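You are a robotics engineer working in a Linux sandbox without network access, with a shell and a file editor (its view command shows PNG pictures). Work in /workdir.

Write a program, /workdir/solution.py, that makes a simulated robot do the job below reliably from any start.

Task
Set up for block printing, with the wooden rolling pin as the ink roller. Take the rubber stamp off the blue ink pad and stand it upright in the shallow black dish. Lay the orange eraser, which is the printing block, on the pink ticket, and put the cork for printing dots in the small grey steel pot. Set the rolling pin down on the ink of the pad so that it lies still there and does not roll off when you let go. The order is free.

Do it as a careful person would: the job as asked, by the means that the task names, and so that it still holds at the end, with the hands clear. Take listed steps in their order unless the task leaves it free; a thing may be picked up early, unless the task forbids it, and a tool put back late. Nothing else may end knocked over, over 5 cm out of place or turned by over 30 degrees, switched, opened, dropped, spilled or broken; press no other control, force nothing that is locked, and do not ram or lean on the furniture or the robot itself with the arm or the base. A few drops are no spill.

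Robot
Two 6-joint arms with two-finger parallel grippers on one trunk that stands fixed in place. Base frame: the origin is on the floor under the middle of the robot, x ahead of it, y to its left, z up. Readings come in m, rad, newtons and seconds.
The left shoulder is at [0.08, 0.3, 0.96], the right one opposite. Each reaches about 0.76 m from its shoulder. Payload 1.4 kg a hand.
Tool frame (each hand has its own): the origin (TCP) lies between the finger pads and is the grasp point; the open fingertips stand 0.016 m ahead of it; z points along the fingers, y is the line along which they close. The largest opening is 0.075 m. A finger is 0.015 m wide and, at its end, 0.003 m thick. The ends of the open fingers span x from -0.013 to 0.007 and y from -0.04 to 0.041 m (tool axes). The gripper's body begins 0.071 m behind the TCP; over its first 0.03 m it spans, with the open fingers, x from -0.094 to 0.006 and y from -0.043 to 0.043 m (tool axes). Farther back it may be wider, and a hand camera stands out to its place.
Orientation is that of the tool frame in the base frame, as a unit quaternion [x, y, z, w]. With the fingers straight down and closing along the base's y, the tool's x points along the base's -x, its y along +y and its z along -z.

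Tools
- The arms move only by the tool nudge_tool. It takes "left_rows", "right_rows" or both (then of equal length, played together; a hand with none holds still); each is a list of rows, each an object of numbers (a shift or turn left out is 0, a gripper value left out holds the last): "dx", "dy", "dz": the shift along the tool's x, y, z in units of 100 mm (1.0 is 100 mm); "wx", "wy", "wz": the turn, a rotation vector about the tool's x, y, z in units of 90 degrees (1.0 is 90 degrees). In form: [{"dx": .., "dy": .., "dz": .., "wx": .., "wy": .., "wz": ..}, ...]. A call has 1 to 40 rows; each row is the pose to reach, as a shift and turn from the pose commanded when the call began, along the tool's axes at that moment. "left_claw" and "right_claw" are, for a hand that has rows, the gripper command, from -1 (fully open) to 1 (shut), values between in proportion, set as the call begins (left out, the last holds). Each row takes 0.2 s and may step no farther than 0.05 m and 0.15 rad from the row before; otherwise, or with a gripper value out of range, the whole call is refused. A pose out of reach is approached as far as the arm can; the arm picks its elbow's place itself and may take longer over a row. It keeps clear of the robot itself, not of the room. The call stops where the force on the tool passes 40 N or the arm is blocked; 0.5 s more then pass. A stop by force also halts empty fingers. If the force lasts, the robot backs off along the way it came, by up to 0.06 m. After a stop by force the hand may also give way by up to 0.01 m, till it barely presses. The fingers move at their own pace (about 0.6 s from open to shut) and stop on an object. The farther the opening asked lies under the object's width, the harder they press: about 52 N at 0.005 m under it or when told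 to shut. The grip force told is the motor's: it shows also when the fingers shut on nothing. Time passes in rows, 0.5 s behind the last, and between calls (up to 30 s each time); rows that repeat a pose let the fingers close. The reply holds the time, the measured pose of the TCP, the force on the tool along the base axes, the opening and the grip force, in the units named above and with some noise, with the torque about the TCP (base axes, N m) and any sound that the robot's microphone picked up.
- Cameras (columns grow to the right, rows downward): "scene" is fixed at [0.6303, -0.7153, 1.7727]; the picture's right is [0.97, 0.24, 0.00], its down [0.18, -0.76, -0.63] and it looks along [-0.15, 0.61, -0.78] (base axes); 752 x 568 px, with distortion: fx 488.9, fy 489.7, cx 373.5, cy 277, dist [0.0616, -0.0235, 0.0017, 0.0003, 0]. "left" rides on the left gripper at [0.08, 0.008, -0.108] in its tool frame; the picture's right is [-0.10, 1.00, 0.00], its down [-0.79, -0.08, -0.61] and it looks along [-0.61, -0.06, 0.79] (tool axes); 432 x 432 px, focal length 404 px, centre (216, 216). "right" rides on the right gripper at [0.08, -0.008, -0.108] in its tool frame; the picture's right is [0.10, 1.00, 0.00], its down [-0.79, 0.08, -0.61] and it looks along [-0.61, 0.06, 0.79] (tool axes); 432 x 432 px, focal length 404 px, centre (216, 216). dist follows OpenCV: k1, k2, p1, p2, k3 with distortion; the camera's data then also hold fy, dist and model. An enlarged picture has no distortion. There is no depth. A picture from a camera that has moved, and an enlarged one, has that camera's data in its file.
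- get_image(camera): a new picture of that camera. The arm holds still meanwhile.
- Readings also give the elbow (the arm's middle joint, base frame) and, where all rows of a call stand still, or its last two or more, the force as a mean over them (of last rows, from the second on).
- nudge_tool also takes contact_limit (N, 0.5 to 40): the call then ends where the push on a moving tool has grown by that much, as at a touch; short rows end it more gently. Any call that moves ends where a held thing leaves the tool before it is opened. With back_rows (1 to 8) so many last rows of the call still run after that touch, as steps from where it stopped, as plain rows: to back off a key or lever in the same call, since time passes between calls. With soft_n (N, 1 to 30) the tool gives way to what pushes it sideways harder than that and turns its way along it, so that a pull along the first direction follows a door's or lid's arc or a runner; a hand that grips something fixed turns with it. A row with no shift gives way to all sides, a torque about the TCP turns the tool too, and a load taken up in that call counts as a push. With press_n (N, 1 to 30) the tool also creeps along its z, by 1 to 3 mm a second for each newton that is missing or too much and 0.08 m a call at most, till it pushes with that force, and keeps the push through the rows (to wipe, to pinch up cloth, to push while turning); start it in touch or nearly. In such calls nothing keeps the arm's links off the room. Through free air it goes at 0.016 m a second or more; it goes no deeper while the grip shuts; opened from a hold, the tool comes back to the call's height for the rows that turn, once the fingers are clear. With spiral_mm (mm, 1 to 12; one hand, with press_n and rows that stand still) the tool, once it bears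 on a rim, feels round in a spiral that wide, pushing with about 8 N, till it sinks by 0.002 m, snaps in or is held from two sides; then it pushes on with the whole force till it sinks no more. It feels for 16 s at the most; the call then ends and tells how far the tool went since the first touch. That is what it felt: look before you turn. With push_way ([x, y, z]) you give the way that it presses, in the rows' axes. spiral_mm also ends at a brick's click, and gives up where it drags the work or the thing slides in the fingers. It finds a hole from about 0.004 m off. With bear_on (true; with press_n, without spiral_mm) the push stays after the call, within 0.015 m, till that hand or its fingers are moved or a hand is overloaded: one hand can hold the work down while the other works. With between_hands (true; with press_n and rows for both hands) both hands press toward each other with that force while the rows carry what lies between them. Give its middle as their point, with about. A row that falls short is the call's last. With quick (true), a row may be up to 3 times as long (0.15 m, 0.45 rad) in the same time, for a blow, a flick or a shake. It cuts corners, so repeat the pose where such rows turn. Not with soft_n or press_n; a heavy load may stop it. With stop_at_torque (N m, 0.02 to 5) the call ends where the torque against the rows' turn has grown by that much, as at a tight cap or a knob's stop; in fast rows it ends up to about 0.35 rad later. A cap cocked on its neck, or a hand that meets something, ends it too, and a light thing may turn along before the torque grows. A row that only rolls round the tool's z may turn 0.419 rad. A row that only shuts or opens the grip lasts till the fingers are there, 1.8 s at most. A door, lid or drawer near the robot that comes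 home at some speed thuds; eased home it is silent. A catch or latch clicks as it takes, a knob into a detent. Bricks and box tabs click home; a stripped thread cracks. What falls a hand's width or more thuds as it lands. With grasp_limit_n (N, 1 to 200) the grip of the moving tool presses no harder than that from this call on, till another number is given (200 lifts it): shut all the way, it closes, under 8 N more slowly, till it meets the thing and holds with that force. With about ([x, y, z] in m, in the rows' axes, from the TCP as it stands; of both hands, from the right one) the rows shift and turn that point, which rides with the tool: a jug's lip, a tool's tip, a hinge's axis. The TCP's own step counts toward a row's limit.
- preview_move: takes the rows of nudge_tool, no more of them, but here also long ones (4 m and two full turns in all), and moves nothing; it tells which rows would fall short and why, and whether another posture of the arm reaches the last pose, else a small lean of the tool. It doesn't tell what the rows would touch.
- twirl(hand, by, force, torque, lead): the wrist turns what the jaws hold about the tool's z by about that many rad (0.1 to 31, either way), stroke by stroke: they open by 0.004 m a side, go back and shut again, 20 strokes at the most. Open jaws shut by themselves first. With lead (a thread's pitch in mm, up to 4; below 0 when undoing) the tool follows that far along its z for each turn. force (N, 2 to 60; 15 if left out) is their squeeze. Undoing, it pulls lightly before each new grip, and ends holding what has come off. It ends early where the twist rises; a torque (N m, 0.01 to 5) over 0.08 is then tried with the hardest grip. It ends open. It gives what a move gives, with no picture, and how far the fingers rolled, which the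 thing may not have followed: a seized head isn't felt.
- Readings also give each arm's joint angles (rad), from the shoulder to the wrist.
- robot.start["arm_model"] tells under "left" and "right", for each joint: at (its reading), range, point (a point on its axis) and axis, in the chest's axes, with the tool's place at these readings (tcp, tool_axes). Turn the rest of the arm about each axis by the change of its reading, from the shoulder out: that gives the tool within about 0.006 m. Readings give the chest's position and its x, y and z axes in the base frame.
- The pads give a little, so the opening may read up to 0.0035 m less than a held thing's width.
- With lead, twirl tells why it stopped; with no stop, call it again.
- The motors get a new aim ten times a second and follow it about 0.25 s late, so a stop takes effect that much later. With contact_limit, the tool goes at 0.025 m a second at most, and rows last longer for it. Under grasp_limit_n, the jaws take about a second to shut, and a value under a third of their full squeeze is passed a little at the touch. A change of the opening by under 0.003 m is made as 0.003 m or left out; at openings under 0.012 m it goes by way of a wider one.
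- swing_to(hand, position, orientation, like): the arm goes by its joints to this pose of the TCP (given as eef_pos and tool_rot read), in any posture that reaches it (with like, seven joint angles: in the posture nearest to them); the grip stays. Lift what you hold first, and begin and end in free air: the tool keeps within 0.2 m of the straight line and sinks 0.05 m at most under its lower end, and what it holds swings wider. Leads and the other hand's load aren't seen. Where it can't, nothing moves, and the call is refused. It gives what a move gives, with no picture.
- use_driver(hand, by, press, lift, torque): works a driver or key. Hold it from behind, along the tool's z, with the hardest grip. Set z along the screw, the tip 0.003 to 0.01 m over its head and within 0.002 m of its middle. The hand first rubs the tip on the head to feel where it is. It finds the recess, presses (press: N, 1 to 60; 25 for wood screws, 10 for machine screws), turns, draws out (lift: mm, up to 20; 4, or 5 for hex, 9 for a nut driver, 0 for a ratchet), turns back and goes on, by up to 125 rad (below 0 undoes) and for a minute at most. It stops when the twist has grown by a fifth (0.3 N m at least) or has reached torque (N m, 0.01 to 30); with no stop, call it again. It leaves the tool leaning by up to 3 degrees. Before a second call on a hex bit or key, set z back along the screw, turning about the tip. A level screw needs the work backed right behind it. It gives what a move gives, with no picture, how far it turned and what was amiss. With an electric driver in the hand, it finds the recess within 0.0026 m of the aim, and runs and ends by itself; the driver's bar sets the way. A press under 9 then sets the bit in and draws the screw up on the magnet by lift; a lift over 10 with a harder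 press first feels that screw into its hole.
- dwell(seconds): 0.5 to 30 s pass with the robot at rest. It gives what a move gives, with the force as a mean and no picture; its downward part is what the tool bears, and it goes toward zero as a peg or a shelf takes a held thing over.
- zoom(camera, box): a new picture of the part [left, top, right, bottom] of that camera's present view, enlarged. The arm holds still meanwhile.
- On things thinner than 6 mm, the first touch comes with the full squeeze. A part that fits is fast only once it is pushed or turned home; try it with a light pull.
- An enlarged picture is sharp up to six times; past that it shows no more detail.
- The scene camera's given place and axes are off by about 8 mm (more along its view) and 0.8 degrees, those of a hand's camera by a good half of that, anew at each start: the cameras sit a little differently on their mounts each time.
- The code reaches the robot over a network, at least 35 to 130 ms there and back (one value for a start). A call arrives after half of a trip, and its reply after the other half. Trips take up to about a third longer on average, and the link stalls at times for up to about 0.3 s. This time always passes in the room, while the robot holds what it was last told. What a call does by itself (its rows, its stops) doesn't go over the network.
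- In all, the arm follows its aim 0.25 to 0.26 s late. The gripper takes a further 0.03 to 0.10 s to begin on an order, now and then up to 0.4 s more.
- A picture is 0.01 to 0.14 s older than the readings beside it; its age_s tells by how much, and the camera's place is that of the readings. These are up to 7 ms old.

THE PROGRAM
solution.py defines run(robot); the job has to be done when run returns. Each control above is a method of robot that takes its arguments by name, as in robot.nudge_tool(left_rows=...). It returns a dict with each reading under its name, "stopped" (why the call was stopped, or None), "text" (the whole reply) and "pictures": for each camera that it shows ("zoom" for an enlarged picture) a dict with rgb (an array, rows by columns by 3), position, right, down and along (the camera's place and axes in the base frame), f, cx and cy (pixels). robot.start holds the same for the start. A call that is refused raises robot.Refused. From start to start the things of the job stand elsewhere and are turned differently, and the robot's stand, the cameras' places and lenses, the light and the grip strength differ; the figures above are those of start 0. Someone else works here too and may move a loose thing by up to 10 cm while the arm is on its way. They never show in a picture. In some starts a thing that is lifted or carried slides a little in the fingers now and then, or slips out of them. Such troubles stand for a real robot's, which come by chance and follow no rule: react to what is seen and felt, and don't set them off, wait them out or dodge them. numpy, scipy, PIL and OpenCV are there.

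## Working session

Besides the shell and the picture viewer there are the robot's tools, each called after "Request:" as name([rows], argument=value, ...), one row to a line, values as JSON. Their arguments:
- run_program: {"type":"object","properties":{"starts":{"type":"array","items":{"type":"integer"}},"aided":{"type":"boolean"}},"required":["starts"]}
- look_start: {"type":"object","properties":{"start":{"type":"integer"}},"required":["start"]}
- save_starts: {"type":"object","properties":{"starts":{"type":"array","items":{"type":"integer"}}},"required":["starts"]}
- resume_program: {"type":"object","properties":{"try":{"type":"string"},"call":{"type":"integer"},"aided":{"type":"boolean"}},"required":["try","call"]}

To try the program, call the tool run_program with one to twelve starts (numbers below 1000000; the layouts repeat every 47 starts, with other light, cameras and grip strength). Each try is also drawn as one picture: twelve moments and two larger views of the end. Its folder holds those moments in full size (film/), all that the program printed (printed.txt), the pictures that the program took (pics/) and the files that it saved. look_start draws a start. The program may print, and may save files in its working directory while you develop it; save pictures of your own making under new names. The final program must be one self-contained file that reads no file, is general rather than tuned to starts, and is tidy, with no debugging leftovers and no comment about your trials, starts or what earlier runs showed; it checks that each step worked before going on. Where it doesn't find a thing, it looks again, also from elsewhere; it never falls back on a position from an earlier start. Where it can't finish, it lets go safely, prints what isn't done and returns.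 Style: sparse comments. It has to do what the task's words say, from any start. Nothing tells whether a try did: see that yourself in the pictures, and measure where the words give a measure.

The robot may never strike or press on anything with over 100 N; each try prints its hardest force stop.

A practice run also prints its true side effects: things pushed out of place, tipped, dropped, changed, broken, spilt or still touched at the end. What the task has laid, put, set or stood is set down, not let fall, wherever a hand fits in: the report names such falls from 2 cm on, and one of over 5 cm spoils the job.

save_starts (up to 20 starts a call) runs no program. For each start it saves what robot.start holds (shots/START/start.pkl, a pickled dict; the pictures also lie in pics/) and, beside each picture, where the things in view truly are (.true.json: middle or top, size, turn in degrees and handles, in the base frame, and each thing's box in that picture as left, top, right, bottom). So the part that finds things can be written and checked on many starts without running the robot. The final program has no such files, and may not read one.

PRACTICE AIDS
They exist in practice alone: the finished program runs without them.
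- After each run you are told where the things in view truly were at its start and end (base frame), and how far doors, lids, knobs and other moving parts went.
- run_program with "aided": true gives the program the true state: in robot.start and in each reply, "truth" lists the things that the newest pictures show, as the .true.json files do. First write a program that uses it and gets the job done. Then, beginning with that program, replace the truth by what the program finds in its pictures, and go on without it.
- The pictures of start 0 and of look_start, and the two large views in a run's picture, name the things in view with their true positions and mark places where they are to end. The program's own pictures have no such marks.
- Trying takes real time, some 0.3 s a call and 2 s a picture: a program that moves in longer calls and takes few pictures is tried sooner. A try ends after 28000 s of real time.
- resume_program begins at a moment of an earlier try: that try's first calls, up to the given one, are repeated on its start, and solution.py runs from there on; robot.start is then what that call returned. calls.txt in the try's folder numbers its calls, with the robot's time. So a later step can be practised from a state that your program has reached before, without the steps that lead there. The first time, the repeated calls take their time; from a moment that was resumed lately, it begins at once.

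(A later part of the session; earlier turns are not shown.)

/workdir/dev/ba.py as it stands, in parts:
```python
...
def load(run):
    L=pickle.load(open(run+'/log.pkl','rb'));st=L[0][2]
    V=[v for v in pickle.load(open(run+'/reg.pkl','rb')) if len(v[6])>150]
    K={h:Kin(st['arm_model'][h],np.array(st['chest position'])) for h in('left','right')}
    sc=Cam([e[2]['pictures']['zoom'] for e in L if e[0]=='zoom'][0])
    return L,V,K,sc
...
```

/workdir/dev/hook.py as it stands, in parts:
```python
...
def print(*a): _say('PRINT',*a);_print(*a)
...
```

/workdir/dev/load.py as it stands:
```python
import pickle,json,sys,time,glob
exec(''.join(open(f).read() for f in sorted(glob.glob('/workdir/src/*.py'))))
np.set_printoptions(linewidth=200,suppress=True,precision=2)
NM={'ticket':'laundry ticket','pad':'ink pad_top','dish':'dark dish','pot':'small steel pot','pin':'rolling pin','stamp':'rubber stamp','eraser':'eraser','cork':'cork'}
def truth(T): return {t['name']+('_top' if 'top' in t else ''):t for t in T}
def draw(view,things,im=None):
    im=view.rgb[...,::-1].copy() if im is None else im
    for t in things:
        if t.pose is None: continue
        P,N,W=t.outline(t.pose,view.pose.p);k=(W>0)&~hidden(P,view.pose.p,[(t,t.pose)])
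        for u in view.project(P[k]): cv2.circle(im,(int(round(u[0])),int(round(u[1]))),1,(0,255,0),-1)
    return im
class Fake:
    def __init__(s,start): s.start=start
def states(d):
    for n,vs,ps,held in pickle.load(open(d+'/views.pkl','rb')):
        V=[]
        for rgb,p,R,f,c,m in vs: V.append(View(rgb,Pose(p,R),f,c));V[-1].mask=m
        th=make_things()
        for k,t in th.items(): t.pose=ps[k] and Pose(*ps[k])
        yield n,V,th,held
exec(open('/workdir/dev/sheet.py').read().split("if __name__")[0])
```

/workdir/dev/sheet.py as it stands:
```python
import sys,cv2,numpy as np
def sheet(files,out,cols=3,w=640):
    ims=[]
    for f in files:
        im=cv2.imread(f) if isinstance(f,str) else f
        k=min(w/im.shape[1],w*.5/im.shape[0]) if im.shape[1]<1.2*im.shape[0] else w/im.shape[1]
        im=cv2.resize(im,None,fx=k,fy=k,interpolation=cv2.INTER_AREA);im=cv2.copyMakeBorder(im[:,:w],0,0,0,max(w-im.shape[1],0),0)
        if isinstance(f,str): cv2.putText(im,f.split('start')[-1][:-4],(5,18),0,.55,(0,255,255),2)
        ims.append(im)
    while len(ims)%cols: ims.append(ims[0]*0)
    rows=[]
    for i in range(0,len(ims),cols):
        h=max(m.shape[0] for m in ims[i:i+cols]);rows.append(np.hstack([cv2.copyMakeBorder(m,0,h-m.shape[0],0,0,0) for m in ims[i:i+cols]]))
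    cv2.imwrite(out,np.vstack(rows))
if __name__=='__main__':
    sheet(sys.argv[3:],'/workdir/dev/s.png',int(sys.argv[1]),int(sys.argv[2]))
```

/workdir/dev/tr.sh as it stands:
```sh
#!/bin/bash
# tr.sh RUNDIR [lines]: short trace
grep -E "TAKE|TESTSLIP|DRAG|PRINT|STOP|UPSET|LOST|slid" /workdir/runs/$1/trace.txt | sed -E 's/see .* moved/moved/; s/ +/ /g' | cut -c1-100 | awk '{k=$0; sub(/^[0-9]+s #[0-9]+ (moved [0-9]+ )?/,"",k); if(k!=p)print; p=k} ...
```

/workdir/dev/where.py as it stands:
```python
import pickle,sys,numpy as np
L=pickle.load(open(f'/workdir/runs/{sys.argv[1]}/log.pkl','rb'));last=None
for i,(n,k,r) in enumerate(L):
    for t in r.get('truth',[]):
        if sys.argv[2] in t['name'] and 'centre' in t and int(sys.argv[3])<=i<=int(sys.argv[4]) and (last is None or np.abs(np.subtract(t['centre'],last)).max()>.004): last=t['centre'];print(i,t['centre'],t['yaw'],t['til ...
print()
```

```bash
cd /workdir; cat src/a_geom.py src/c_vision.py
```

```text
"""Sets up for block printing: stamp into the dish, cork into the pot, eraser onto the
ticket, rolling pin onto the ink pad.

The scene camera gives a map of the counter. Matching the wood grain in the hand
cameras' pictures to that map calibrates both arms and all cameras. The things are
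found by fitting their outlines, and each grip and release is planned for reach and
clearance and checked by sight.
"""
from collections import namedtuple
from contextlib import suppress
from itertools import product

import cv2
import numpy as np
from scipy.optimize import least_squares
from scipy.spatial.transform import Rotation

COUNTER = 0.91
SIDES = ("left", "right")
EX, EY, UP = np.eye(3)
DOWN = np.diag([-1.0, 1.0, -1.0])
OPEN = 0.075
DEG = np.pi / 180
SHOULDER = np.eye(6)[1]


class Trouble(Exception):
    """A step did not work out; the things have to be looked at afresh."""


def turn(vector):
    return Rotation.from_rotvec(vector).as_matrix()


def about(axis, angle):
    return turn(np.multiply.outer(np.asarray(angle, float), axis))


def rotvec(matrix):
    return Rotation.from_matrix(matrix).as_rotvec()


def length(v):
    return np.linalg.norm(v, axis=-1)


def unit(v):
    return v / (length(v)[..., None] + 1e-12)


def wrap(angle):
    return (angle + np.pi) % (2 * np.pi) - np.pi


def grid(*axes):
    return np.stack(np.meshgrid(*axes, indexing="ij"), -1).reshape(-1, len(axes))


def span(limit, step):
    n = int(round(limit / step))
    return step * np.arange(-n, n + 1)


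class Pose:
    """A rigid placement, or an array of them."""

    def __init__(self, p=(0, 0, 0), R=np.eye(3)):
        self.p, self.R = np.asarray(p, float), np.asarray(R, float)

    def __mul__(self, other):
        return Pose(self.p + (self.R @ other.p[..., None])[..., 0], self.R @ other.R)

    def __getitem__(self, i):
        return Pose(self.p[i], self.R[i])

    def inverse(self):
        R = np.swapaxes(self.R, -1, -2)
        return Pose(-(R @ self.p[..., None])[..., 0], R)

    def apply(self, points):
        return self.p[..., None, :] + points @ np.swapaxes(self.R, -1, -2)

    def local(self, points):
        return (points - self.p) @ self.R

    def moved(self, twist):
        return Pose(self.p + twist[:3], turn(twist[3:]) @ self.R)

    def twist_to(self, other):
        return np.concatenate([other.p - self.p, rotvec(other.R @ np.swapaxes(self.R, -1, -2))], -1)

    def shifted(self, by):
        return Pose(self.p + by, self.R)

    @property
    def yaw(self):
        return np.arctan2(self.R[..., 1, 0], self.R[..., 0, 0])


Sighting = namedtuple("Sighting", "score seen pose")
UNSEEN = Sighting(0.0, 0.0, None)


def blur(image, sigma):
    return cv2.GaussianBlur(image, (0, 0), sigma)


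def ramp(value, start, end):
    return np.clip((value - start) / (end - start), 0, 1)


def sample(image, uv, how=cv2.INTER_LINEAR):
    flat = uv.reshape(-1, 2).astype(np.float32)
    padded = np.resize(flat, (len(flat) // 1024 + 1, 1024, 2))
    values = cv2.remap(image, padded, None, how).reshape(-1, *image.shape[2:])
    return values[:len(flat)].reshape(uv.shape[:-1] + image.shape[2:])


def contrast(change):
    return np.sqrt(change ** 2 @ np.float32([1, 2.5, 2.5]))


class View:
    """A picture with its camera's pose, and a mask of the pixels that show the room."""

    def __init__(self, rgb, pose, focal, centre):
        self.rgb, self.pose, self.focal, self.centre = rgb, pose, focal, np.array(centre)
        self.mask = np.pad(np.ones(np.subtract(rgb.shape[:2], 6), np.uint8), 3)
        r, g, b = np.moveaxis(np.log(blur(rgb.astype(np.float32), 0.6) + 6), -1, 0)
        self.tones = np.dstack([(r + g + b) / 3, r - g, g - b])
        self.maps = {}

    @classmethod
    def of(cls, picture):
        axes = np.array([picture[key] for key in ("right", "down", "along")]).T
        pose = Pose(picture["position"], Rotation.from_matrix(axes).as_matrix())
        return cls(picture["rgb"], pose, picture["f"], (picture["cx"] - 0.5, picture["cy"] - 0.5))

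    def project(self, points, pose=None):
        d = (pose or self.pose).local(points)
        return np.clip(self.centre + self.focal * d[..., :2] / np.maximum(d[..., 2:], 1e-3), -2e4, 2e4)

    def rays(self, uv):
        return np.concatenate([(uv - self.centre) / self.focal, np.ones_like(uv[..., :1])], -1)

    def shows(self, uv):
        return sample(self.mask, uv, cv2.INTER_NEAREST) > 0

    def hide(self, points, margin, mask=None):
        """Masks what lies within a margin (m) of the points' hull."""
        points = points[self.pose.local(points)[:, 2] > 0.02]
        if len(points):
            mask = self.mask if mask is None else mask
            hull = cv2.convexHull(self.project(points).astype(np.int32))
            cv2.fillConvexPoly(mask, hull, 0)
            cv2.polylines(mask, [hull], True, 0, int(2 * margin * self.focal / length(points - self.pose.p).mean()) + 1)

    def coarseness(self):
        """The length of each pixel on the counter."""
        rays = self.rays(np.dstack(np.indices(self.mask.shape)[::-1]))
        dip = np.maximum(-unit(rays) @ self.pose.R[2], 1e-3)
        return (self.pose.p[2] - COUNTER) / self.focal / dip ** 2

    def grain_at(self, point):
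        """The length of the pixel that shows this point of the counter."""
        return length(self.pose.p - point) ** 2 / self.focal / max(self.pose.p[2] - point[2], 1e-3)

    def across(self, normals):
        return unit((normals @ self.pose.R)[..., :2])

    def wood_tone(self):
        a, b = self.tones[::4, ::4, 1], self.tones[::4, ::4, 2]
        wood = (self.mask[::4, ::4] > 0) & (a > 0.05) & (a < 0.5) & (b > 0.15) & (b < 0.7)
        return np.median(self.tones[::4, ::4][wood], 0) if wood.any() else np.float32([4.7, 0.2, 0.32])

    def colour(self, name):
        """How well each pixel has the colour, judged against the counter's wood."""
        if name not in self.maps:
            light, a, b = np.moveaxis(blur(self.tones, 1.5) - self.wood_tone(), -1, 0)
            grey = ramp(a + b, -0.2, -0.33) * ramp(a + b, -1.0, -0.8) * ramp(a, 0.02, -0.05)
            wood = ramp(abs(a), 0.25, 0.15) * ramp(b, -0.2, -0.12) * ramp(b, 0.6, 0.45)
            self.maps.update(
                grey=grey, wood=wood, shade=ramp(light, -0.2, -0.6), dark=grey * ramp(light, 0, -0.35),
                tan=wood * ramp(b - np.maximum(1.2 * a, -0.03), 0, 0.16),
                brown=ramp(a, 0.01, 0.07) * ramp(a, 0.32, 0.22) * ramp(b, 0.05, 0.13),
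                pink=ramp(a, 0.02, 0.1) * ramp(b, -0.2, -0.35) * ramp(a, 0.7, 0.55),
                blue=ramp(a + b, -0.85, -1.1), orange=ramp(a, 0.18, 0.3) * ramp(b, 0.25, 0.45))
        return self.maps[name]

    def compare(self, earlier):
        """Adds the colour "new": what has changed since an earlier picture from the same place."""
        change = blur(self.tones - earlier.tones, 1.5)
        change = ramp(contrast(change - np.median(change[self.mask > 0], 0)), 0.06, 0.14)
        self.maps["new"] = cv2.dilate(np.maximum(change, 1 - earlier.mask), np.ones((3, 3)))

    def ridges(self):
        """Edge strength in eight directions, spread by a few pixels."""
        if "ridges" not in self.maps:
            dv, du = np.gradient(blur(self.tones, 1.0), axis=(0, 1))
            whole = np.hypot(contrast(du), contrast(dv))
            layers = []
            for angle in np.arange(8, dtype=np.float32) * np.pi / 8:
                part = contrast(du * np.cos(angle) + dv * np.sin(angle))
                strength = part ** 2 / (part ** 2 + 0.03 ** 2) * (part / (whole + 1e-6)) ** 6
                layers.append(cv2.dilate(blur(strength, 1.0), np.ones((5, 5))))
            self.maps["ridges"] = np.dstack(layers)
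        return self.maps["ridges"]


def on_counter(pose, rays):
    d = rays @ pose.R.T
    return pose.p + d * (COUNTER - pose.p[2]) / np.minimum(d[..., 2:], -1e-3)


MAP_CELL, MAP_CORNER, MAP_SIZE = 0.001, np.array([0.26, -0.72, COUNTER]), (1440, 720)


def flatten(view, image):
    """An image of the view laid onto the counter's plane: rows go along x, columns along y."""
    lens = np.c_[view.focal * np.eye(3, 2), np.r_[view.centre, 1]]
    plane = np.c_[EY * MAP_CELL, EX * MAP_CELL, MAP_CORNER - view.pose.p]
    return cv2.warpPerspective(image, lens @ view.pose.R.T @ plane, MAP_SIZE,
                               flags=cv2.INTER_LINEAR | cv2.WARP_INVERSE_MAP)


def mosaic(tiles):
    """Joins scene pictures into the one that their camera would take straight down."""
    total, weights = 0, 1e-6
    for tile in tiles:
        inside = np.minimum(cv2.distanceTransform(tile.mask, cv2.DIST_L2, 3), 40)
        weight = flatten(tile, np.float32(inside * (MAP_CELL / tile.coarseness()) ** 2))
        total, weights = total + flatten(tile, tile.rgb) * weight[..., None], weights + weight
    eye = tiles[0].pose.p
    pose = Pose(eye, np.array([EY, EX, -UP]).T)
    view = View((total / weights[..., None]).astype(np.uint8), pose, (eye[2] - COUNTER) / MAP_CELL,
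                (eye - MAP_CORNER)[1::-1] / MAP_CELL)
    view.mask = cv2.erode((weights > 1e-3).astype(np.uint8), np.ones((5, 5)))
    return view


def hidden(points, eye, solids, way=1, margin=-0.0007):
    """Which points lie behind (way -1: before) or in any of the (thing, pose) pairs."""
    sight = eye - points
    steps = way * np.r_[0.002:0.03:0.002, 0.03:0.2:0.005]
    path = points[:, None] + unit(sight)[:, None] * np.minimum(steps, length(sight)[:, None])[..., None]
    behind = np.zeros(len(points), bool)
    for thing, pose in solids:
        if length(path[::4, ::4] - pose.p).min() < thing.radius + 0.04:
            behind |= thing.distance(path, pose).min(1) < margin
    return behind


def covered(thing, points, eye, others):
    """Which of the thing's points are hidden, or could be mistaken for a thing of like colour behind."""
    alike = [(other, pose) for other, pose in others if other.tan and thing.tan and other.radius > thing.radius]
    return hidden(points, eye, others) | hidden(points, eye, alike, -1, 0.003)


def edge_profiles(view, uv, normal, pixel, reach, spread):
    """Edge quality (0 to 1) along each normal, in steps of `pixel` pixels."""
    along = normal[:, ::-1] * [1, -1]
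    offsets = np.arange(-reach - 1, reach + 2)[:, None, None] * normal[:, None, None]
    offsets = offsets + np.linspace(-2, 2, 5)[:, None] * along[:, None, None]
    tones = sample(view.tones, uv[:, None, None] + pixel * offsets).mean(2)
    strength = contrast(tones[:, 2:] - tones[:, :-2]).astype(np.float32)
    peak = cv2.dilate(strength, np.ones((1, 5))) + 1e-6
    quality = peak ** 2 / (peak ** 2 + 0.075 ** 2) * (strength / peak) ** 2
    return cv2.dilate(quality, np.ones((1, 2 * spread + 1)))


def fit(thing, pose, views, freedoms, others=(), rounds=3):
    """Moves the pose within the freedoms (twists) to where the outline meets the pictures' edges.

    Returns the pose, the mean edge quality and how much of an outline was in sight in all views.
    """
    freedoms = np.array(freedoms, float)
    lever = thing.radius * 0.8
    sizes = length(freedoms[:, :3]) + lever * length(freedoms[:, 3:])
    limit = 12000 ** (1 / len(sizes)) / 2
    score = seen = 0.0
    for left in range(rounds, 0, -1):
        cell = max(sizes.max() / limit, 0.0003)
        counts = np.maximum(np.round(sizes / cell), 1)
        trials = grid(*(span(1, 1 / n) for n in counts)).astype(np.float32)
        total, weight, seen = np.zeros(len(trials)), 0.0, 0.0
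        for view in views:
            points, normals, weights = thing.outline(pose, view.pose.p)
            keep = (weights > 0) & (points[:, 2] > COUNTER - 0.01) & ~hidden(points, view.pose.p, [(thing, pose)])
            whole = weights[keep].sum()
            keep &= view.shows(view.project(points)) & ~covered(thing, points, view.pose.p, others)
            if keep.sum() < 4:
                continue
            points, normal, weights = points[keep], view.across(normals[keep]), weights[keep]
            uv = view.project(points)
            scale = view.focal / length(pose.p - view.pose.p)
            pixel = max(1.0, scale * min(max(cell, 0.0004), 0.001))
            moves = [view.project(points + 0.01 * (f[:3] + np.cross(f[3:], points - pose.p))) - uv for f in freedoms]
            shifts = trials @ np.float32((np.array(moves) * normal).sum(-1) * 100 / pixel)
            reach = int(abs(shifts).max()) + 2
            quality = edge_profiles(view, uv, normal, pixel, reach, int(0.6 * cell * scale / pixel))
            rows = np.broadcast_to(np.arange(len(uv), dtype=np.float32), shifts.shape)
            total += cv2.remap(quality, shifts + reach, np.ascontiguousarray(rows), cv2.INTER_LINEAR) @ weights
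            weight, seen = weight + weights.sum(), seen + weights.sum() / whole
        if weight == 0:
            return pose, 0.0, 0.0
        best = np.argmax(total / weight - 0.01 * (trials ** 2).sum(1))
        pose, score = pose.moved(trials[best] @ freedoms), total[best] / weight
        shrink = np.minimum(2.0 / counts, 0.7)
        freedoms, sizes = freedoms * shrink[:, None], sizes * shrink
    return pose, score, seen


def sliding(thing, shift):
    twists = [np.r_[EX * shift, 0, 0, 0], np.r_[EY * shift, 0, 0, 0], np.r_[0, 0, 0, UP * shift / thing.radius]]
    return twists if thing.period else twists[:2]


def paint_of(thing, pose, views):
    """The fallen stamp shows other colours than usual, but it shows as new."""
    if thing.name == "stamp" and thing.is_upset(pose) and any("new" in view.maps for view in views):
        return [("new", 0.8, thing.skin[::len(thing.skin) // 24])]
    return thing.paint


def judge(thing, pose, views, freedoms, others):
    """Fits the thing near a pose and scores its edges and colours there."""
    pose, edges, seen = fit(thing, pose, views, freedoms, others)
    paint = 0
    for colour, weight, points in paint_of(thing, pose, views):
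        points, values = pose.apply(points), []
        for view in views:
            uv = view.project(points)
            shown = view.shows(uv) & ~covered(thing, points, view.pose.p, others + [(thing, pose)] * (weight < 0))
            values += list(sample(view.colour(colour), uv)[shown])
        paint += weight * np.mean(values or [0.5])
    return Sighting((paint + 1.5 * edges) / 2.5 - 0.04 * thing.is_upset(pose), seen, pose)


def paint_score(paint, poses, view):
    score = 0
    for colour, weight, points in paint:
        uv = view.project(poses.apply(points))
        shown = view.shows(uv)
        score = score + weight * (sample(view.colour(colour), uv) * shown).sum(-1) / np.maximum(
            shown.sum(-1), 0.5 * len(points))
    return score


def candidates(thing, view, spots, rests, others, count=6):
    """The likeliest poses of the thing at any of the spots, best first."""
    paint = paint_of(thing, rests[0], [view])
    colour, _, points = paint[0]
    middles = spots + UP * rests[0].apply(points)[:, 2].mean()
    uv = view.project(middles)
    size = min(int(length(points).max() * view.focal / np.median(length(spots - view.pose.p))), 200)
    likely = view.shows(uv) & (sample(cv2.blur(view.colour(colour), (size, size)), uv) > 0.1)
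    if likely.any() and thing.radius < 0.04:
        likely[likely] = ~covered(thing, middles[likely], view.pose.p, others)
    spots = spots[likely]
    step = min(0.007 / thing.radius, 12 * DEG)
    found, ridges = [], view.ridges()
    for rest in rests:
        for yaw in np.arange(0, thing.period or step, step) if len(spots) else []:
            turned = Pose(R=about(UP, yaw)) * rest
            poses = Pose(spots + turned.p, np.broadcast_to(turned.R, (len(spots), 3, 3)))
            colours = paint_score(paint, Pose(poses.p, turned.R), view)
            top = np.argsort(-colours)[:150]
            points, normals, weights = thing.outline(poses[top], view.pose.p)
            uv, normal = view.project(points), view.across(normals)
            u, v = np.moveaxis(uv.astype(int), -1, 0)
            layer = np.round(np.arctan2(normal[..., 1], normal[..., 0]) * 8 / np.pi).astype(int) % 8
            edges = ridges[v.clip(0, ridges.shape[0] - 1), u.clip(0, ridges.shape[1] - 1), layer]
            scores = colours[top] + 1.5 * (np.where(view.shows(uv), edges, 0.2) * weights).sum(-1) / weights.sum(-1)
            found += [(scores[i], poses[top[i]]) for i in np.argsort(-scores)[:25]]
    results = []
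    for _, pose in sorted(found, key=lambda item: -item[0])[:400]:
        if any(length(pose.p - old.p) < 0.012 and np.trace(pose.R.T @ old.R) > 2.8 for old in results):
            continue
        skin = pose.apply(thing.skin)
        if all(other.distance(skin, at).min() > -0.005 for other, at in others):
            if covered(thing, skin[::7], view.pose.p, others).mean() < 0.6 or not thing.tan:
                results.append(pose)
        if len(results) == count:
            break
    return results
```

```bash
cd /workdir; awk -F'#' '{split($2,a," "); if (a[1]>=268 && a[1]<=420) print}' runs/017_start58/trace.txt | grep -v ' reg ' | cut -c1-170 | sed -E 's/ +/ /g' | head -70; ls runs/017_start58 | head -80 | tr '\n' ' '
```

```text
637s #273 see tic 0.94/0.9>0.94 pad 0.85/0.7>0.86 dis 0.64/0.9>0.63 pot 0.73/1.0>0.73 pin 0.60/1.0>0.60 sta 0.60/1.0>0.63 era 0.78/1.0>0.78 moved 0 UPSET ['stamp'] 
637s #273 TAKE stamp right 7.3/7.6 h30 l-13 t25 [ 566.7 -328.9 949. ] gap 63
647s #274 grip 63 -> 62.9 shift [ 0.1 -0. -0.4]
654s #278 see tic 0.94/0.9 pad 0.68/0.2 dis 0.63/1.2 pin 0.65/0.3 sta 0.48/1.4>0.52 era 0.80/1.0 moved 2 UPSET ['stamp'] 
669s #285 see tic 0.93/0.8 pad 0.62/0.2 dis 0.61/1.4 pin 0.59/0.4 sta 0.44/1.2>0.56 era 0.79/1.0 moved 5 UPSET ['stamp'] 
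683s #290 down h31 l-13 t25 stop 2 at [ 0.6 17.2 1.1]
686s #291 grip 0 -> 30.4 shift [0.4 0. 0.1]
686s #291 gripped gap 0.0304 hold [-30.8 -17.5 47.2]
690s #293 PUT onto_goal
703s #298 see sta 0.41/0.8>0.50 tic 0.94/0.9 pad 0.84/0.4 dis 0.70/0.7>0.73 pin 0.64/0.3 era 0.78/1.0 moved 6 
715s #305 see sta 0.56/0.8>0.64 tic 0.92/0.9 pad 0.89/0.4 dis 0.61/0.6 pin 0.65/0.3 era 0.79/1.0 moved 0 
715s #305 slid [ 1. 0. -1. 0. 6.1 -0. ]
732s #312 PRINT something is in the way
732s #312 PUT onto_goal
735s #315 see sta 0.66/0.8>0.66 tic 0.93/0.8 pad 0.89/0.4 dis 0.49/0.7>0.60 pin 0.65/0.2 era 0.79/1.0 moved 12 
738s #318 see sta 0.64/0.8>0.61 tic 0.91/0.8 pad 0.86/0.5 dis 0.64/0.6>0.62 pin 0.61/0.3 era 0.79/1.0 moved 1 
744s #325 see sta 0.60/0.8>0.52 tic 0.93/0.9 pad 0.85/0.6 dis 0.63/0.6 pin 0.68/0.4 era 0.78/1.0 moved 0 
751s #332 PRINT something is in the way
751s #332 PUT onto_goal
752s #335 see sta 0.58/0.8>0.51 tic 0.93/0.9 pad 0.84/0.8 dis 0.54/0.5>0.66 pin 0.68/0.4 era 0.80/1.0 moved 15 
753s #338 see sta 0.59/0.8>0.53 tic 0.93/0.9 pad 0.87/0.9 dis 0.64/0.6>0.69 pin 0.64/0.5 era 0.79/1.0 moved 4 
764s #348 see sta 0.69/0.8>0.69 tic 0.95/0.9 pad 0.79/1.2 dis 0.29/0.2 pin 0.66/0.6 era 0.74/1.0 moved 0 
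790s #361 PRINT something is in the way
790s #361 PUT aside
792s #365 see sta 0.49/1.3>0.54 tic 0.93/1.6 pad 0.84/0.9 pin 0.67/1.0 era 0.67/2.0 moved 0 UPSET ['stamp'] 
820s #378 see sta 0.48/0.8>0.51 tic 0.91/1.3 pad 0.71/0.3 dis 0.35/0.6 pot 0.77/0.4 pin 0.66/0.7 era 0.63/1.6 moved 0 
860s #393 PRINT something is in the way
893s #411 pressed at [ 35.2 -26.1 11. ] aim -2 F [3.1, 0.5, 19.2]
895s #412 grip 63 -> 62.7 shift [-1.2 -1.4 0.9]
calls.txt film film.png log.pkl pics printed.txt see010.jpg see048.jpg see053.jpg see058.jpg see073.jpg see085.jpg see091.jpg see105.jpg see111.jpg see116.jpg see121.jpg see135.jpg see142.jpg see147.jpg see152.jpg see166.jpg see171.jpg see177.jpg see196.jpg see201.jpg see205.jpg see223.jpg see228.jpg see235.jpg see248.jpg see253.jpg see260.jpg see273.jpg see278.jpg see285.jpg see298.jpg see305.jpg see315.jpg see318.jpg see325.jpg see335.jpg see338.jpg see348.jpg see365.jpg see378.jpg see431.jpg see517.jpg see536.jpg see562.jpg see567.jpg see585.jpg see605.jpg see657.jpg see732.jpg see738.jpg see798.jpg see804.jpg see811.jpg see820.jpg see825.jpg see838.jpg see843.jpg see848.jpg see857.jpg see864.jpg see878.jpg see883.jpg solution.py trace.txt views.pkl 
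```

```bash
cd /workdir; python3 -c "
import cv2,numpy as np
ims=[cv2.imread(f'runs/017_start58/see{n:03d}.jpg') for n in (285,305,348,378)]
w=max(i.shape[1] for i in ims)
ims=[cv2.resize(np.pad(i,((0,0),(0,w-i.shape[1]),(0,0))),None,fx=.62,fy=.62) for i in ims]
cv2.imwrite('dev/s.png',np.vstack([np.hstack(ims[:2]),np.hstack(ims[2:])]))"; python3 dev/where.py runs/017_start58 dish 270 440 | head -20;  python3 dev/where.py runs/017_start58 pin 270 440 | head
```

```text
Traceback (most recent call last):
  File "/workdir/dev/where.py", line 2, in <module>
    L=pickle.load(open(f'/workdir/runs/{sys.argv[1]}/log.pkl','rb'));last=None
                  ~~~~^^^^^^^^^^^^^^^^^^^^^^^^^^^^^^^^^^^^^^^^^^^^^
FileNotFoundError: [Errno 2] No such file or directory: '/workdir/runs/runs/017_start58/log.pkl'
Traceback (most recent call last):
  File "/workdir/dev/where.py", line 2, in <module>
    L=pickle.load(open(f'/workdir/runs/{sys.argv[1]}/log.pkl','rb'));last=None
                  ~~~~^^^^^^^^^^^^^^^^^^^^^^^^^^^^^^^^^^^^^^^^^^^^^
FileNotFoundError: [Errno 2] No such file or directory: '/workdir/runs/runs/017_start58/log.pkl'
```

View /workdir/dev/s.png

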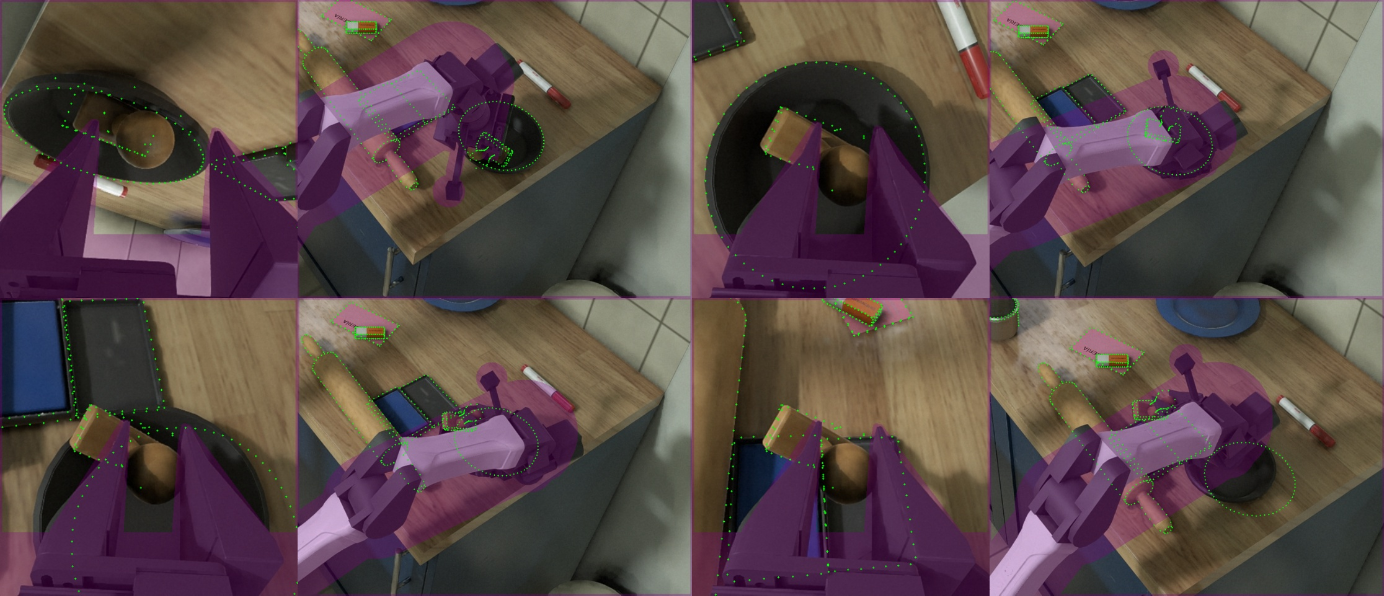

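```bash
cd /workdir; python3 dev/where.py 017_start58 dish 270 440 | head -24;  python3 dev/where.py 017_start58 pin 270 440 | head; sed -n 305,412p runs/017_start58/calls.txt | cut -c1-110 | awk 'NR%12==0'; grep -l "slipped" runs/*/printed.txt | tr '\n' ' '; echo; grep -c " slid " runs/*/trace.txt | grep -v ':0' | tr '\n' ' '
```

```text
270 [0.632, -0.299, 0.926] -92.0 0 | 291 [0.632, -0.309, 0.926] -102.0 0 | 292 [0.631, -0.303, 0.926] -103.0 0 | 306 [0.629, -0.31, 0.926] -104.0 0 | 307 [0.625, -0.314, 0.926] -106.0 0 | 309 [0.62, -0.314, 0.926] -110.0 0 | 311 [0.62, -0.308, 0.926] -110.0 0 | 328 [0.617, -0.304, 0.926] -109.0 0 | 333 [0.613, -0.295, 0.926] -110.0 0 | 340 [0.608, -0.291, 0.926] -110.0 0 | 341 [0.601, -0.282, 0.926] -109.0 0 | 344 [0.596, -0.278, 0.926] -110.0 0 | 349 [0.595, -0.274, 0.926] -111.0 0 | 353 [0.594, -0.265, 0.927] -112.0 2 | 354 [0.596, -0.27, 0.926] -110.0 0 | 355 [0.592, -0.254, 0.926] -112.0 0 | 356 [0.597, -0.256, 0.926] -113.0 0 | 357 [0.594, -0.249, 0.928] -112.0 3 | 358 [0.595, -0.263, 0.926] -109.0 0 | 359 [0.593, -0.251, 0.926] -120.0 0 | 360 [0.602, -0.263, 0.926] -124.0 0 | 366 [0.6, -0.257, 0.942] -121.0 21 | 367 [0.605, -0.254, 0.926] -126.0 0 | 373 [0.605, -0.259, 0.943] -126.0 21 | 374 [0.609, -0.256, 0.926] -135.0 0 | 375 [0.597, -0.267, 0.951] -125.0 33 | 376 [0.609, -0.251, 0.926] -138.0 0 | 379 [0.587, -0.263, 0.961] -123.0 49 | 380 [0.603, -0.253, 0.954] -131.0 36 | 381 [0.587, -0.264, 0.961] -126.0 49 | 382 [0.612, -0.252, 0.926] -154.0 0 | 384 [0.576, -0.254, 0.965] -118.0 57 | 385 [0.588, -0.247, 0.961] -122.0 48 | 386 [0.575, -0.256, 0.965] -119.0 57 | 387 [0.611, -0.226, 0.926] -145.0 0 | 389 [0.587, -0.199, 0.961] -114.0 49 | 390 [0.611, -0.199, 0.937] -140.0 14 | 391 [0.569, -0.207, 0.963] -114.0 54 | 392 [0.573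, -0.206, 0.96] -116.0 48 | 394 [0.567, -0.211, 0.962] -115.0 52 | 397 [0.56, -0.215, 0.965] -113.0 57 | 398 [0.554, -0.221, 0.965] -111.0 57 | 399 [0.55, -0.221, 0.965] -108.0 58 | 401 [0.546, -0.22, 0.966] -103.0 61 | 403 [0.55, -0.223, 0.965] -108.0 56 | 404 [0.546, -0.239, 0.965] -117.0 57 | 405 [0.553, -0.252, 0.966] -106.0 61 | 406 [0.558, -0.255, 0.965] -112.0 56 | 408 [0.563, -0.256, 0.962] -117.0 51 | 410 [0.568, -0.254, 0.958] -121.0 44 | 411 [0.553, -0.269, 0.965] -116.0 57 | 412 [0.568, -0.277, 0.965] -126.0 57 | 414 [0.573, -0.278, 0.965] -121.0 59 | 416 [0.58, -0.278, 0.96] -130.0 46 | 417 [0.585, -0.278, 0.955] -136.0 39 | 419 [0.59, -0.273, 0.948] -139.0 29 | 421 [0.594, -0.272, 0.941] -145.0 19 | 423 [0.575, -0.291, 0.966] -126.0 59 | 424 [0.593, -0.335, 0.966] -115.0 59 | 425 [0.594, -0.257, 0.965] -123.0 57 | 426 [0.396, -0.495, 0.161] 123.0 116 | 427 [0.224, -0.493, 0.023] 97.0 8 | 429 [0.22, -0.495, 0.019] 99.0 4 | 
270 [0.453, -0.085, 0.938] 87.0 0 | 397 [0.449, -0.085, 0.938] 85.0 1 | 399 [0.445, -0.084, 0.938] 83.0 0 | 409 [0.44, -0.084, 0.938] 82.0 7 | 411 [0.409, -0.079, 0.938] 82.0 72 | 437 [0.392, 0.073, 0.028] 114.0 126 | 
316 738.2 s nudge_tool
328 746.6 s nudge_tool
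340 755.7 s nudge_tool
352 771.3 s nudge_tool
364 792.5 s get_image
376 819.9 s nudge_tool
388 845.5 s nudge_tool
400 871.3 s nudge_tool
412 894.8 s nudge_tool
runs/013_start107/printed.txt runs/017_start58/printed.txt runs/017_start61/printed.txt runs/017_start62/printed.txt runs/017_start63/printed.txt 
runs/011_start3/trace.txt:3 runs/011_start5/trace.txt:2 runs/012_start12/trace.txt:5 runs/012_start2/trace.txt:4 runs/012_start3/trace.txt:3 runs/012_start4/trace.txt:4 runs/012_start5/trace.txt:3 runs/012_start9/trace.txt:4 runs/013_start101/trace.txt:4 runs/013_start102/trace.txt:1 runs/013_start103/trace.txt:1 runs/013_start105/trace.txt:2 runs/013_start107/trace.txt:3 runs/013_start111/trace.txt:2 runs/013_start112/trace.txt:2 runs/014_start73/trace.txt:1 runs/014_start92/trace.txt:1 runs/015_start48/trace.txt:3 runs/015_start49/trace.txt:3 runs/016_start100/trace.txt:2 runs/016_start55/trace.txt:1 runs/016_start57/trace.txt:1 runs/016_start96/trace.txt:1 runs/017_start58/trace.txt:2 runs/017_start61/trace.txt:2 runs/017_start62/trace.txt:2 runs/017_start63/trace.txt:1 
```

```bash
cd /workdir; python3 - <<'E'
import pickle,numpy as np
np.set_printoptions(precision=0,suppress=True,linewidth=200)
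L=pickle.load(open('runs/017_start58/log.pkl','rb'))
for n in range(299,413):
    name,k,r=L[n]
    if name=='nudge_tool':
        rows=k['right_rows'];l=rows[-1]
        print(n,len(rows),'cmd',np.array([l['dx'],l['dy'],l['dz']])*100,'pos',np.array(r['right_eef_pos'])*1e3,'F',np.array(r['right_ft_force'])) if n%3==0 else 0
E
```

```text
300 9 cmd [-2.  4.  2.] pos [ 631. -283. 1002.] F [-3.  1. -3.]
303 8 cmd [-2.  1. -1.] pos [ 638. -285.  980.] F [ 6. -1. -0.]
306 9 cmd [-6.  0.  6.] pos [ 641. -285.  980.] F [ 6. -1.  2.]
309 10 cmd [-2. -2. -0.] pos [ 643. -286.  979.] F [-2.  1.  1.]
321 10 cmd [ 3. -1.  1.] pos [ 620. -285.  983.] F [ 4. -0. -3.]
327 16 cmd [-0. -0. -0.] pos [ 618. -276.  983.] F [ 3.  1. -1.]
330 16 cmd [-0.  0.  0.] pos [ 615. -272.  995.] F [-4.  1. -1.]
333 12 cmd [ 0.  0. -0.] pos [ 611. -265.  994.] F [-4.  1. -1.]
336 14 cmd [11. -8. -1.] pos [ 610. -261.  989.] F [-1. -0. -0.]
339 22 cmd [ 1. -0.  4.] pos [ 608. -259.  989.] F [ 0. -0. -1.]
342 4 cmd [-1.  2. -2.] pos [ 602. -248.  987.] F [-3.  2. -1.]
345 24 cmd [ 5. -6.  3.] pos [ 596. -238.  989.] F [-1.  1.  2.]
351 24 cmd [ 8. -8.  1.] pos [ 588. -230.  995.] F [ 1. -0.  2.]
354 14 cmd [-18.  18.  -4.] pos [ 598. -238.  985.] F [-2.  1.  0.]
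357 24 cmd [ 27. -29.  -5.] pos [ 572. -217. 1004.] F [ 3. -2.  2.]
360 8 cmd [-5.  9. -9.] pos [ 574. -213. 1008.] F [ 3. -1.  0.]
363 2 cmd [-1. -1.  2.] pos [ 564. -207. 1013.] F [ 3. -3.  0.]
366 24 cmd [-92.   2. -52.] pos [ 562. -209. 1008.] F [-7.  4.  0.]
369 24 cmd [-19.  -4.  12.] pos [ 570. -193. 1026.] F [-6.  2. -0.]
372 23 cmd [ 55. -18.  68.] pos [ 565. -124. 1038.] F [10. -2. -0.]
375 24 cmd [-51.  22. -81.] pos [ 561. -198.  999.] F [-8.  4. -0.]
381 24 cmd [-61.  13. -77.] pos [ 555. -194. 1000.] F [-4.  4.  5.]
384 24 cmd [-40. -13.  14.] pos [ 552. -187. 1001.] F [ 4. -3.  9.]
387 24 cmd [37. -5. 72.] pos [ 558. -116.  993.] F [-7.  0. -1.]
390 11 cmd [18. -2. 21.] pos [547. -88. 979.] F [ 2. -2.  3.]
396 16 cmd [ 17. -63.  44.] pos [ 524. -148. 1000.] F [ 0.  2. 12.]
399 24 cmd [-19. -32. -10.] pos [ 506. -159.  998.] F [-0.  5. 14.]
402 24 cmd [-55. -26. -21.] pos [ 494. -157.  992.] F [ 6.  4. 15.]
405 24 cmd [-14. -18. -24.] pos [ 505. -185.  991.] F [ 4.  6. 16.]
408 24 cmd [-47. -23. -22.] pos [ 492. -180.  990.] F [ 7.  7. 18.]
411 19 cmd [-21. 162. -43.] pos [ 521. -204.  994.] F [ 3.  0. 19.]
```

```bash
cd /workdir; bash dev/tr.sh 017_start63 30; ls runs/017_start63/see* | tr '\n' ' ' | sed 's#runs/017_start63/##g'; python3 dev/where.py 017_start63 stamp 40 140; python3 dev/where.py 017_start63 pad 40 140; cat dev/crop.py dev/tsee.py
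```

```text
115s #49 TAKE stamp right 1.0/1.0 h-30 l0 t45 [ 518.9 -118.6 983.2] gap 55
149s #65 TESTSLIP stamp 0.27 [ 554.8 -157.5 966.8]
159s #69 PRINT the stamp has slipped out
168s #75 moved 0 LOST ['stamp']
344s #129 PRINT the stamp is not to be found
344s #133 moved 0 LOST ['stamp']
344s #133 TAKE cork left 3.9/4.3 h-143 l20 t-10 [569.4 -2.4 933.5] gap 40
368s #139 moved 1 LOST ['stamp']
386s #150 TESTSLIP cork 0.15 [ 556.6 63. 1023.6]
407s #157 moved 2 LOST ['stamp', 'cork']
407s #157 PRINT the cork has slipped out
419s #164 moved 0 LOST ['stamp']
419s #164 DRAG cork left 0.4 h-135 l25 t-10 [584.9 69.8 947.4] [45. 0. 0.]
450s #170 moved 0 LOST ['stamp']
482s #190 TAKE cork left 4.7/5.3 h-30 l0 t35 [587.2 64.3 926.9] gap 62
511s #195 moved 0 LOST ['stamp']
560s #228 TAKE eraser left 2.6/2.7 h-134 l11 t-15 [564.5 72.6 931.2] gap 43
578s #234 moved 3 LOST ['stamp']
599s #247 TESTSLIP eraser 0.74 [592.8 221.4 952.5]
609s #251 PRINT the eraser has slipped out
620s #258 moved 0 LOST ['stamp']
620s #258 TAKE pin right 0.1/0.2 h-90 l0 t-15 [ 432.8 -113.9 938.5] gap 75
638s #264 moved 4 LOST ['stamp']
655s #274 TESTSLIP pin 0.76 [ 498.8 -118.5 986.4]
662s #278 PRINT the pin has slipped out
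674s #285 moved 0 LOST ['stamp']
771s #312 TAKE stamp right 1.0/1.0 h33 l0 t45 [600.3 -46.3 969.2] gap 55
783s #317 moved inf LOST ['stamp']
783s #317 PRINT something has been moved
795s #323 moved 0 LOST ['stamp']
see011.jpg see049.jpg see054.jpg see059.jpg see075.jpg see133.jpg see139.jpg see144.jpg see157.jpg see164.jpg see170.jpg see177.jpg see190.jpg see195.jpg see201.jpg see211.jpg see215.jpg see228.jpg see234.jpg see240.jpg see258.jpg see264.jpg see268.jpg see285.jpg see317.jpg see323.jpg see401.jpg see406.jpg see411.jpg see420.jpg see423.jpg see428.jpg see435.jpg see442.jpg see447.jpg 40 [0.514, -0.118, 0.963] -90.0 0 | 64 [0.514, -0.121, 0.987] -90.0 0 | 65 [0.548, -0.157, 1.006] -88.0 1 | 66 [0.596, -0.052, 0.929] 3.0 98 | 
40 [0.55, -0.118, 0.918] -90.0 0 | 
exec(open('dev/load.py').read())
# crop.py RUN:N:x:y ...  crops of the views round a point
ims=[]
for a in sys.argv[1:]:
    d,n,x,y=a.split(':');c=np.array([float(x),float(y),COUNTER+.02])
    for k,V,th,held in states('runs/'+d):
        if k!=int(n):continue
        for v in V:
            im=draw(v,[t for t in th.values() if t.pose]);u=v.project(c[None])[0];h=v.focal*.11/length(c-v.pose.p);s=360/(2*h)
            M=np.array([[s,0,180-s*u[0]],[0,s,180-s*u[1]]]);o=cv2.warpAffine(im,M,(360,360),flags=cv2.INTER_CUBIC);cv2.putText(o,f'{d[-3:]} {n}',(3,14),0,.5,(0,255,255),1);ims.append(o)
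while len(ims)%4:ims.append(ims[0]*0)
cv2.imwrite('dev/s.png',np.vstack([np.hstack(ims[i:i+4]) for i in range(0,len(ims),4)]))
# offline survey test on logged runs: true score and best false score for each thing
exec(open('/workdir/dev/load.py').read())
import os
def first_tiles(d):
    L=[x[:3] for x in pickle.load(open(d+"/log.pkl","rb"))];z=[i for i,(n,k,r) in enumerate(L) if n=='zoom'][:4]
    S=Scene(Fake(L[0][2]));last=[r for n,k,r in L[:z[0]] if 'left_eef_pos' in r][-1]
    for a in S.arms:a.read(last)
    tiles=[View.of(L[i][2]['pictures']['zoom']) for i in z]
    for t in tiles:
        for a in S.arms:a.hide_in(t)
    return S,tiles
if __name__=='__main__':
  for d in sys.argv[1:]:
    s=int(d.split('start')[-1]);T=truth(json.load(open(f'/workdir/shots/{s%47}/pics/000_scene.true.json'))['things'])
    S,tiles=first_tiles(d);t0=time.time();v=S.locate_all(tiles);o=f'{s:3d} {time.time()-t0:.0f}s'
    for n,t in S.things.items():
        c=np.array(T[NM[n] if n!='pad' else 'rubber stamp']['centre'])
        if not t.pose:o+=f' {n[:3]} LOST';continue
        e=length((t.pose.p-c)[:2]);o+=f' {n[:3]} {t.score:.2f}'+(f'!{e*1e3:.0f}' if e>.03 else '')
        if n in GOALS:
            m=v.mask.copy();v.hide(t.pose.apply(t.skin),.004);f=S.search(t,[v]);v.mask=m;o+=f'/{f.score:.2f}'
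    print(o,flush=True)
```

```bash
cd /workdir; python3 dev/crop.py 017_start63:75:0.596:-0.052 017_start63:258:0.596:-0.052 017_start63:317:0.596:-0.052; cat dev/load.py; tail -12 runs/017_start63/trace.txt | cut -c1-150
```

```text
import pickle,json,sys,time,glob
exec(''.join(open(f).read() for f in sorted(glob.glob('/workdir/src/*.py'))))
np.set_printoptions(linewidth=200,suppress=True,precision=2)
NM={'ticket':'laundry ticket','pad':'ink pad_top','dish':'dark dish','pot':'small steel pot','pin':'rolling pin','stamp':'rubber stamp','eraser':'eraser','cork':'cork'}
def truth(T): return {t['name']+('_top' if 'top' in t else ''):t for t in T}
def draw(view,things,im=None):
    im=view.rgb[...,::-1].copy() if im is None else im
    for t in things:
        if t.pose is None: continue
        P,N,W=t.outline(t.pose,view.pose.p);k=(W>0)&~hidden(P,view.pose.p,[(t,t.pose)])
        for u in view.project(P[k]): cv2.circle(im,(int(round(u[0])),int(round(u[1]))),1,(0,255,0),-1)
    return im
class Fake:
    def __init__(s,start): s.start=start
def states(d):
    for n,vs,ps,held in pickle.load(open(d+'/views.pkl','rb')):
        V=[]
        for rgb,p,R,f,c,m in vs: V.append(View(rgb,Pose(p,R),f,c));V[-1].mask=m
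        th=make_things()
        for k,t in th.items(): t.pose=ps[k] and Pose(*ps[k])
        yield n,V,th,held
exec(open('/workdir/dev/sheet.py').read().split("if __name__")[0])
1092s #422   reg 817 [-0.  -1.8 -1.4 -0.  -0.1 -0.2]
1092s #423   see cor 0.47/0.6>0.50 tic 0.82/1.3 pad 0.78/0.3 pot 0.62/1.7>0.62 pin 0.66/0.5 era 0.75/2.0 moved 0  LOST ['stamp']
1097s #427   reg 509 [-0.1 -1.7 -1.4 -0.  -0.1 -0.2]
1097s #428   see cor 0.47/0.6>0.49 tic 0.86/1.2 pad 0.75/0.3 pot 0.61/1.6 pin 0.66/0.5 era 0.68/1.9 moved 0  LOST ['stamp']
1101s #430   down h-51 l0 t24 stop 0 at [-0.4 -1.2 -0.2]
1103s #431   grip 32 -> 31.6 shift [-0.1  0.7 -0.5]
1115s #435   reg 130 [-1.  -1.8 -1.  -0.2  0.1 -0.2]
1115s #435 PEEK [435.9 253.6 960. ] True
1115s #435   see tic 0.94/0.1 pot 0.65/0.9>0.65 moved 2  LOST ['stamp', 'cork']
1128s #442   see tic 0.95/0.9>0.95 pad 0.79/0.6>0.80 dis 0.70/1.0>0.72 pot 0.68/1.0>0.64 pin 0.61/1.0>0.61 sta 0.49/0.8>0.57 era 0.86/1.0>0.83 moved 0
1137s #447   see tic 0.95/0.9>0.95 pad 0.79/0.6>0.80 dis 0.70/1.0>0.72 pot 0.68/1.0>0.64 pin 0.62/1.0>0.62 sta 0.50/0.8>0.54 era 0.85/1.0>0.83 moved 0
1137s #447 PRINT not done: the stamp is not in its place (dish)
```

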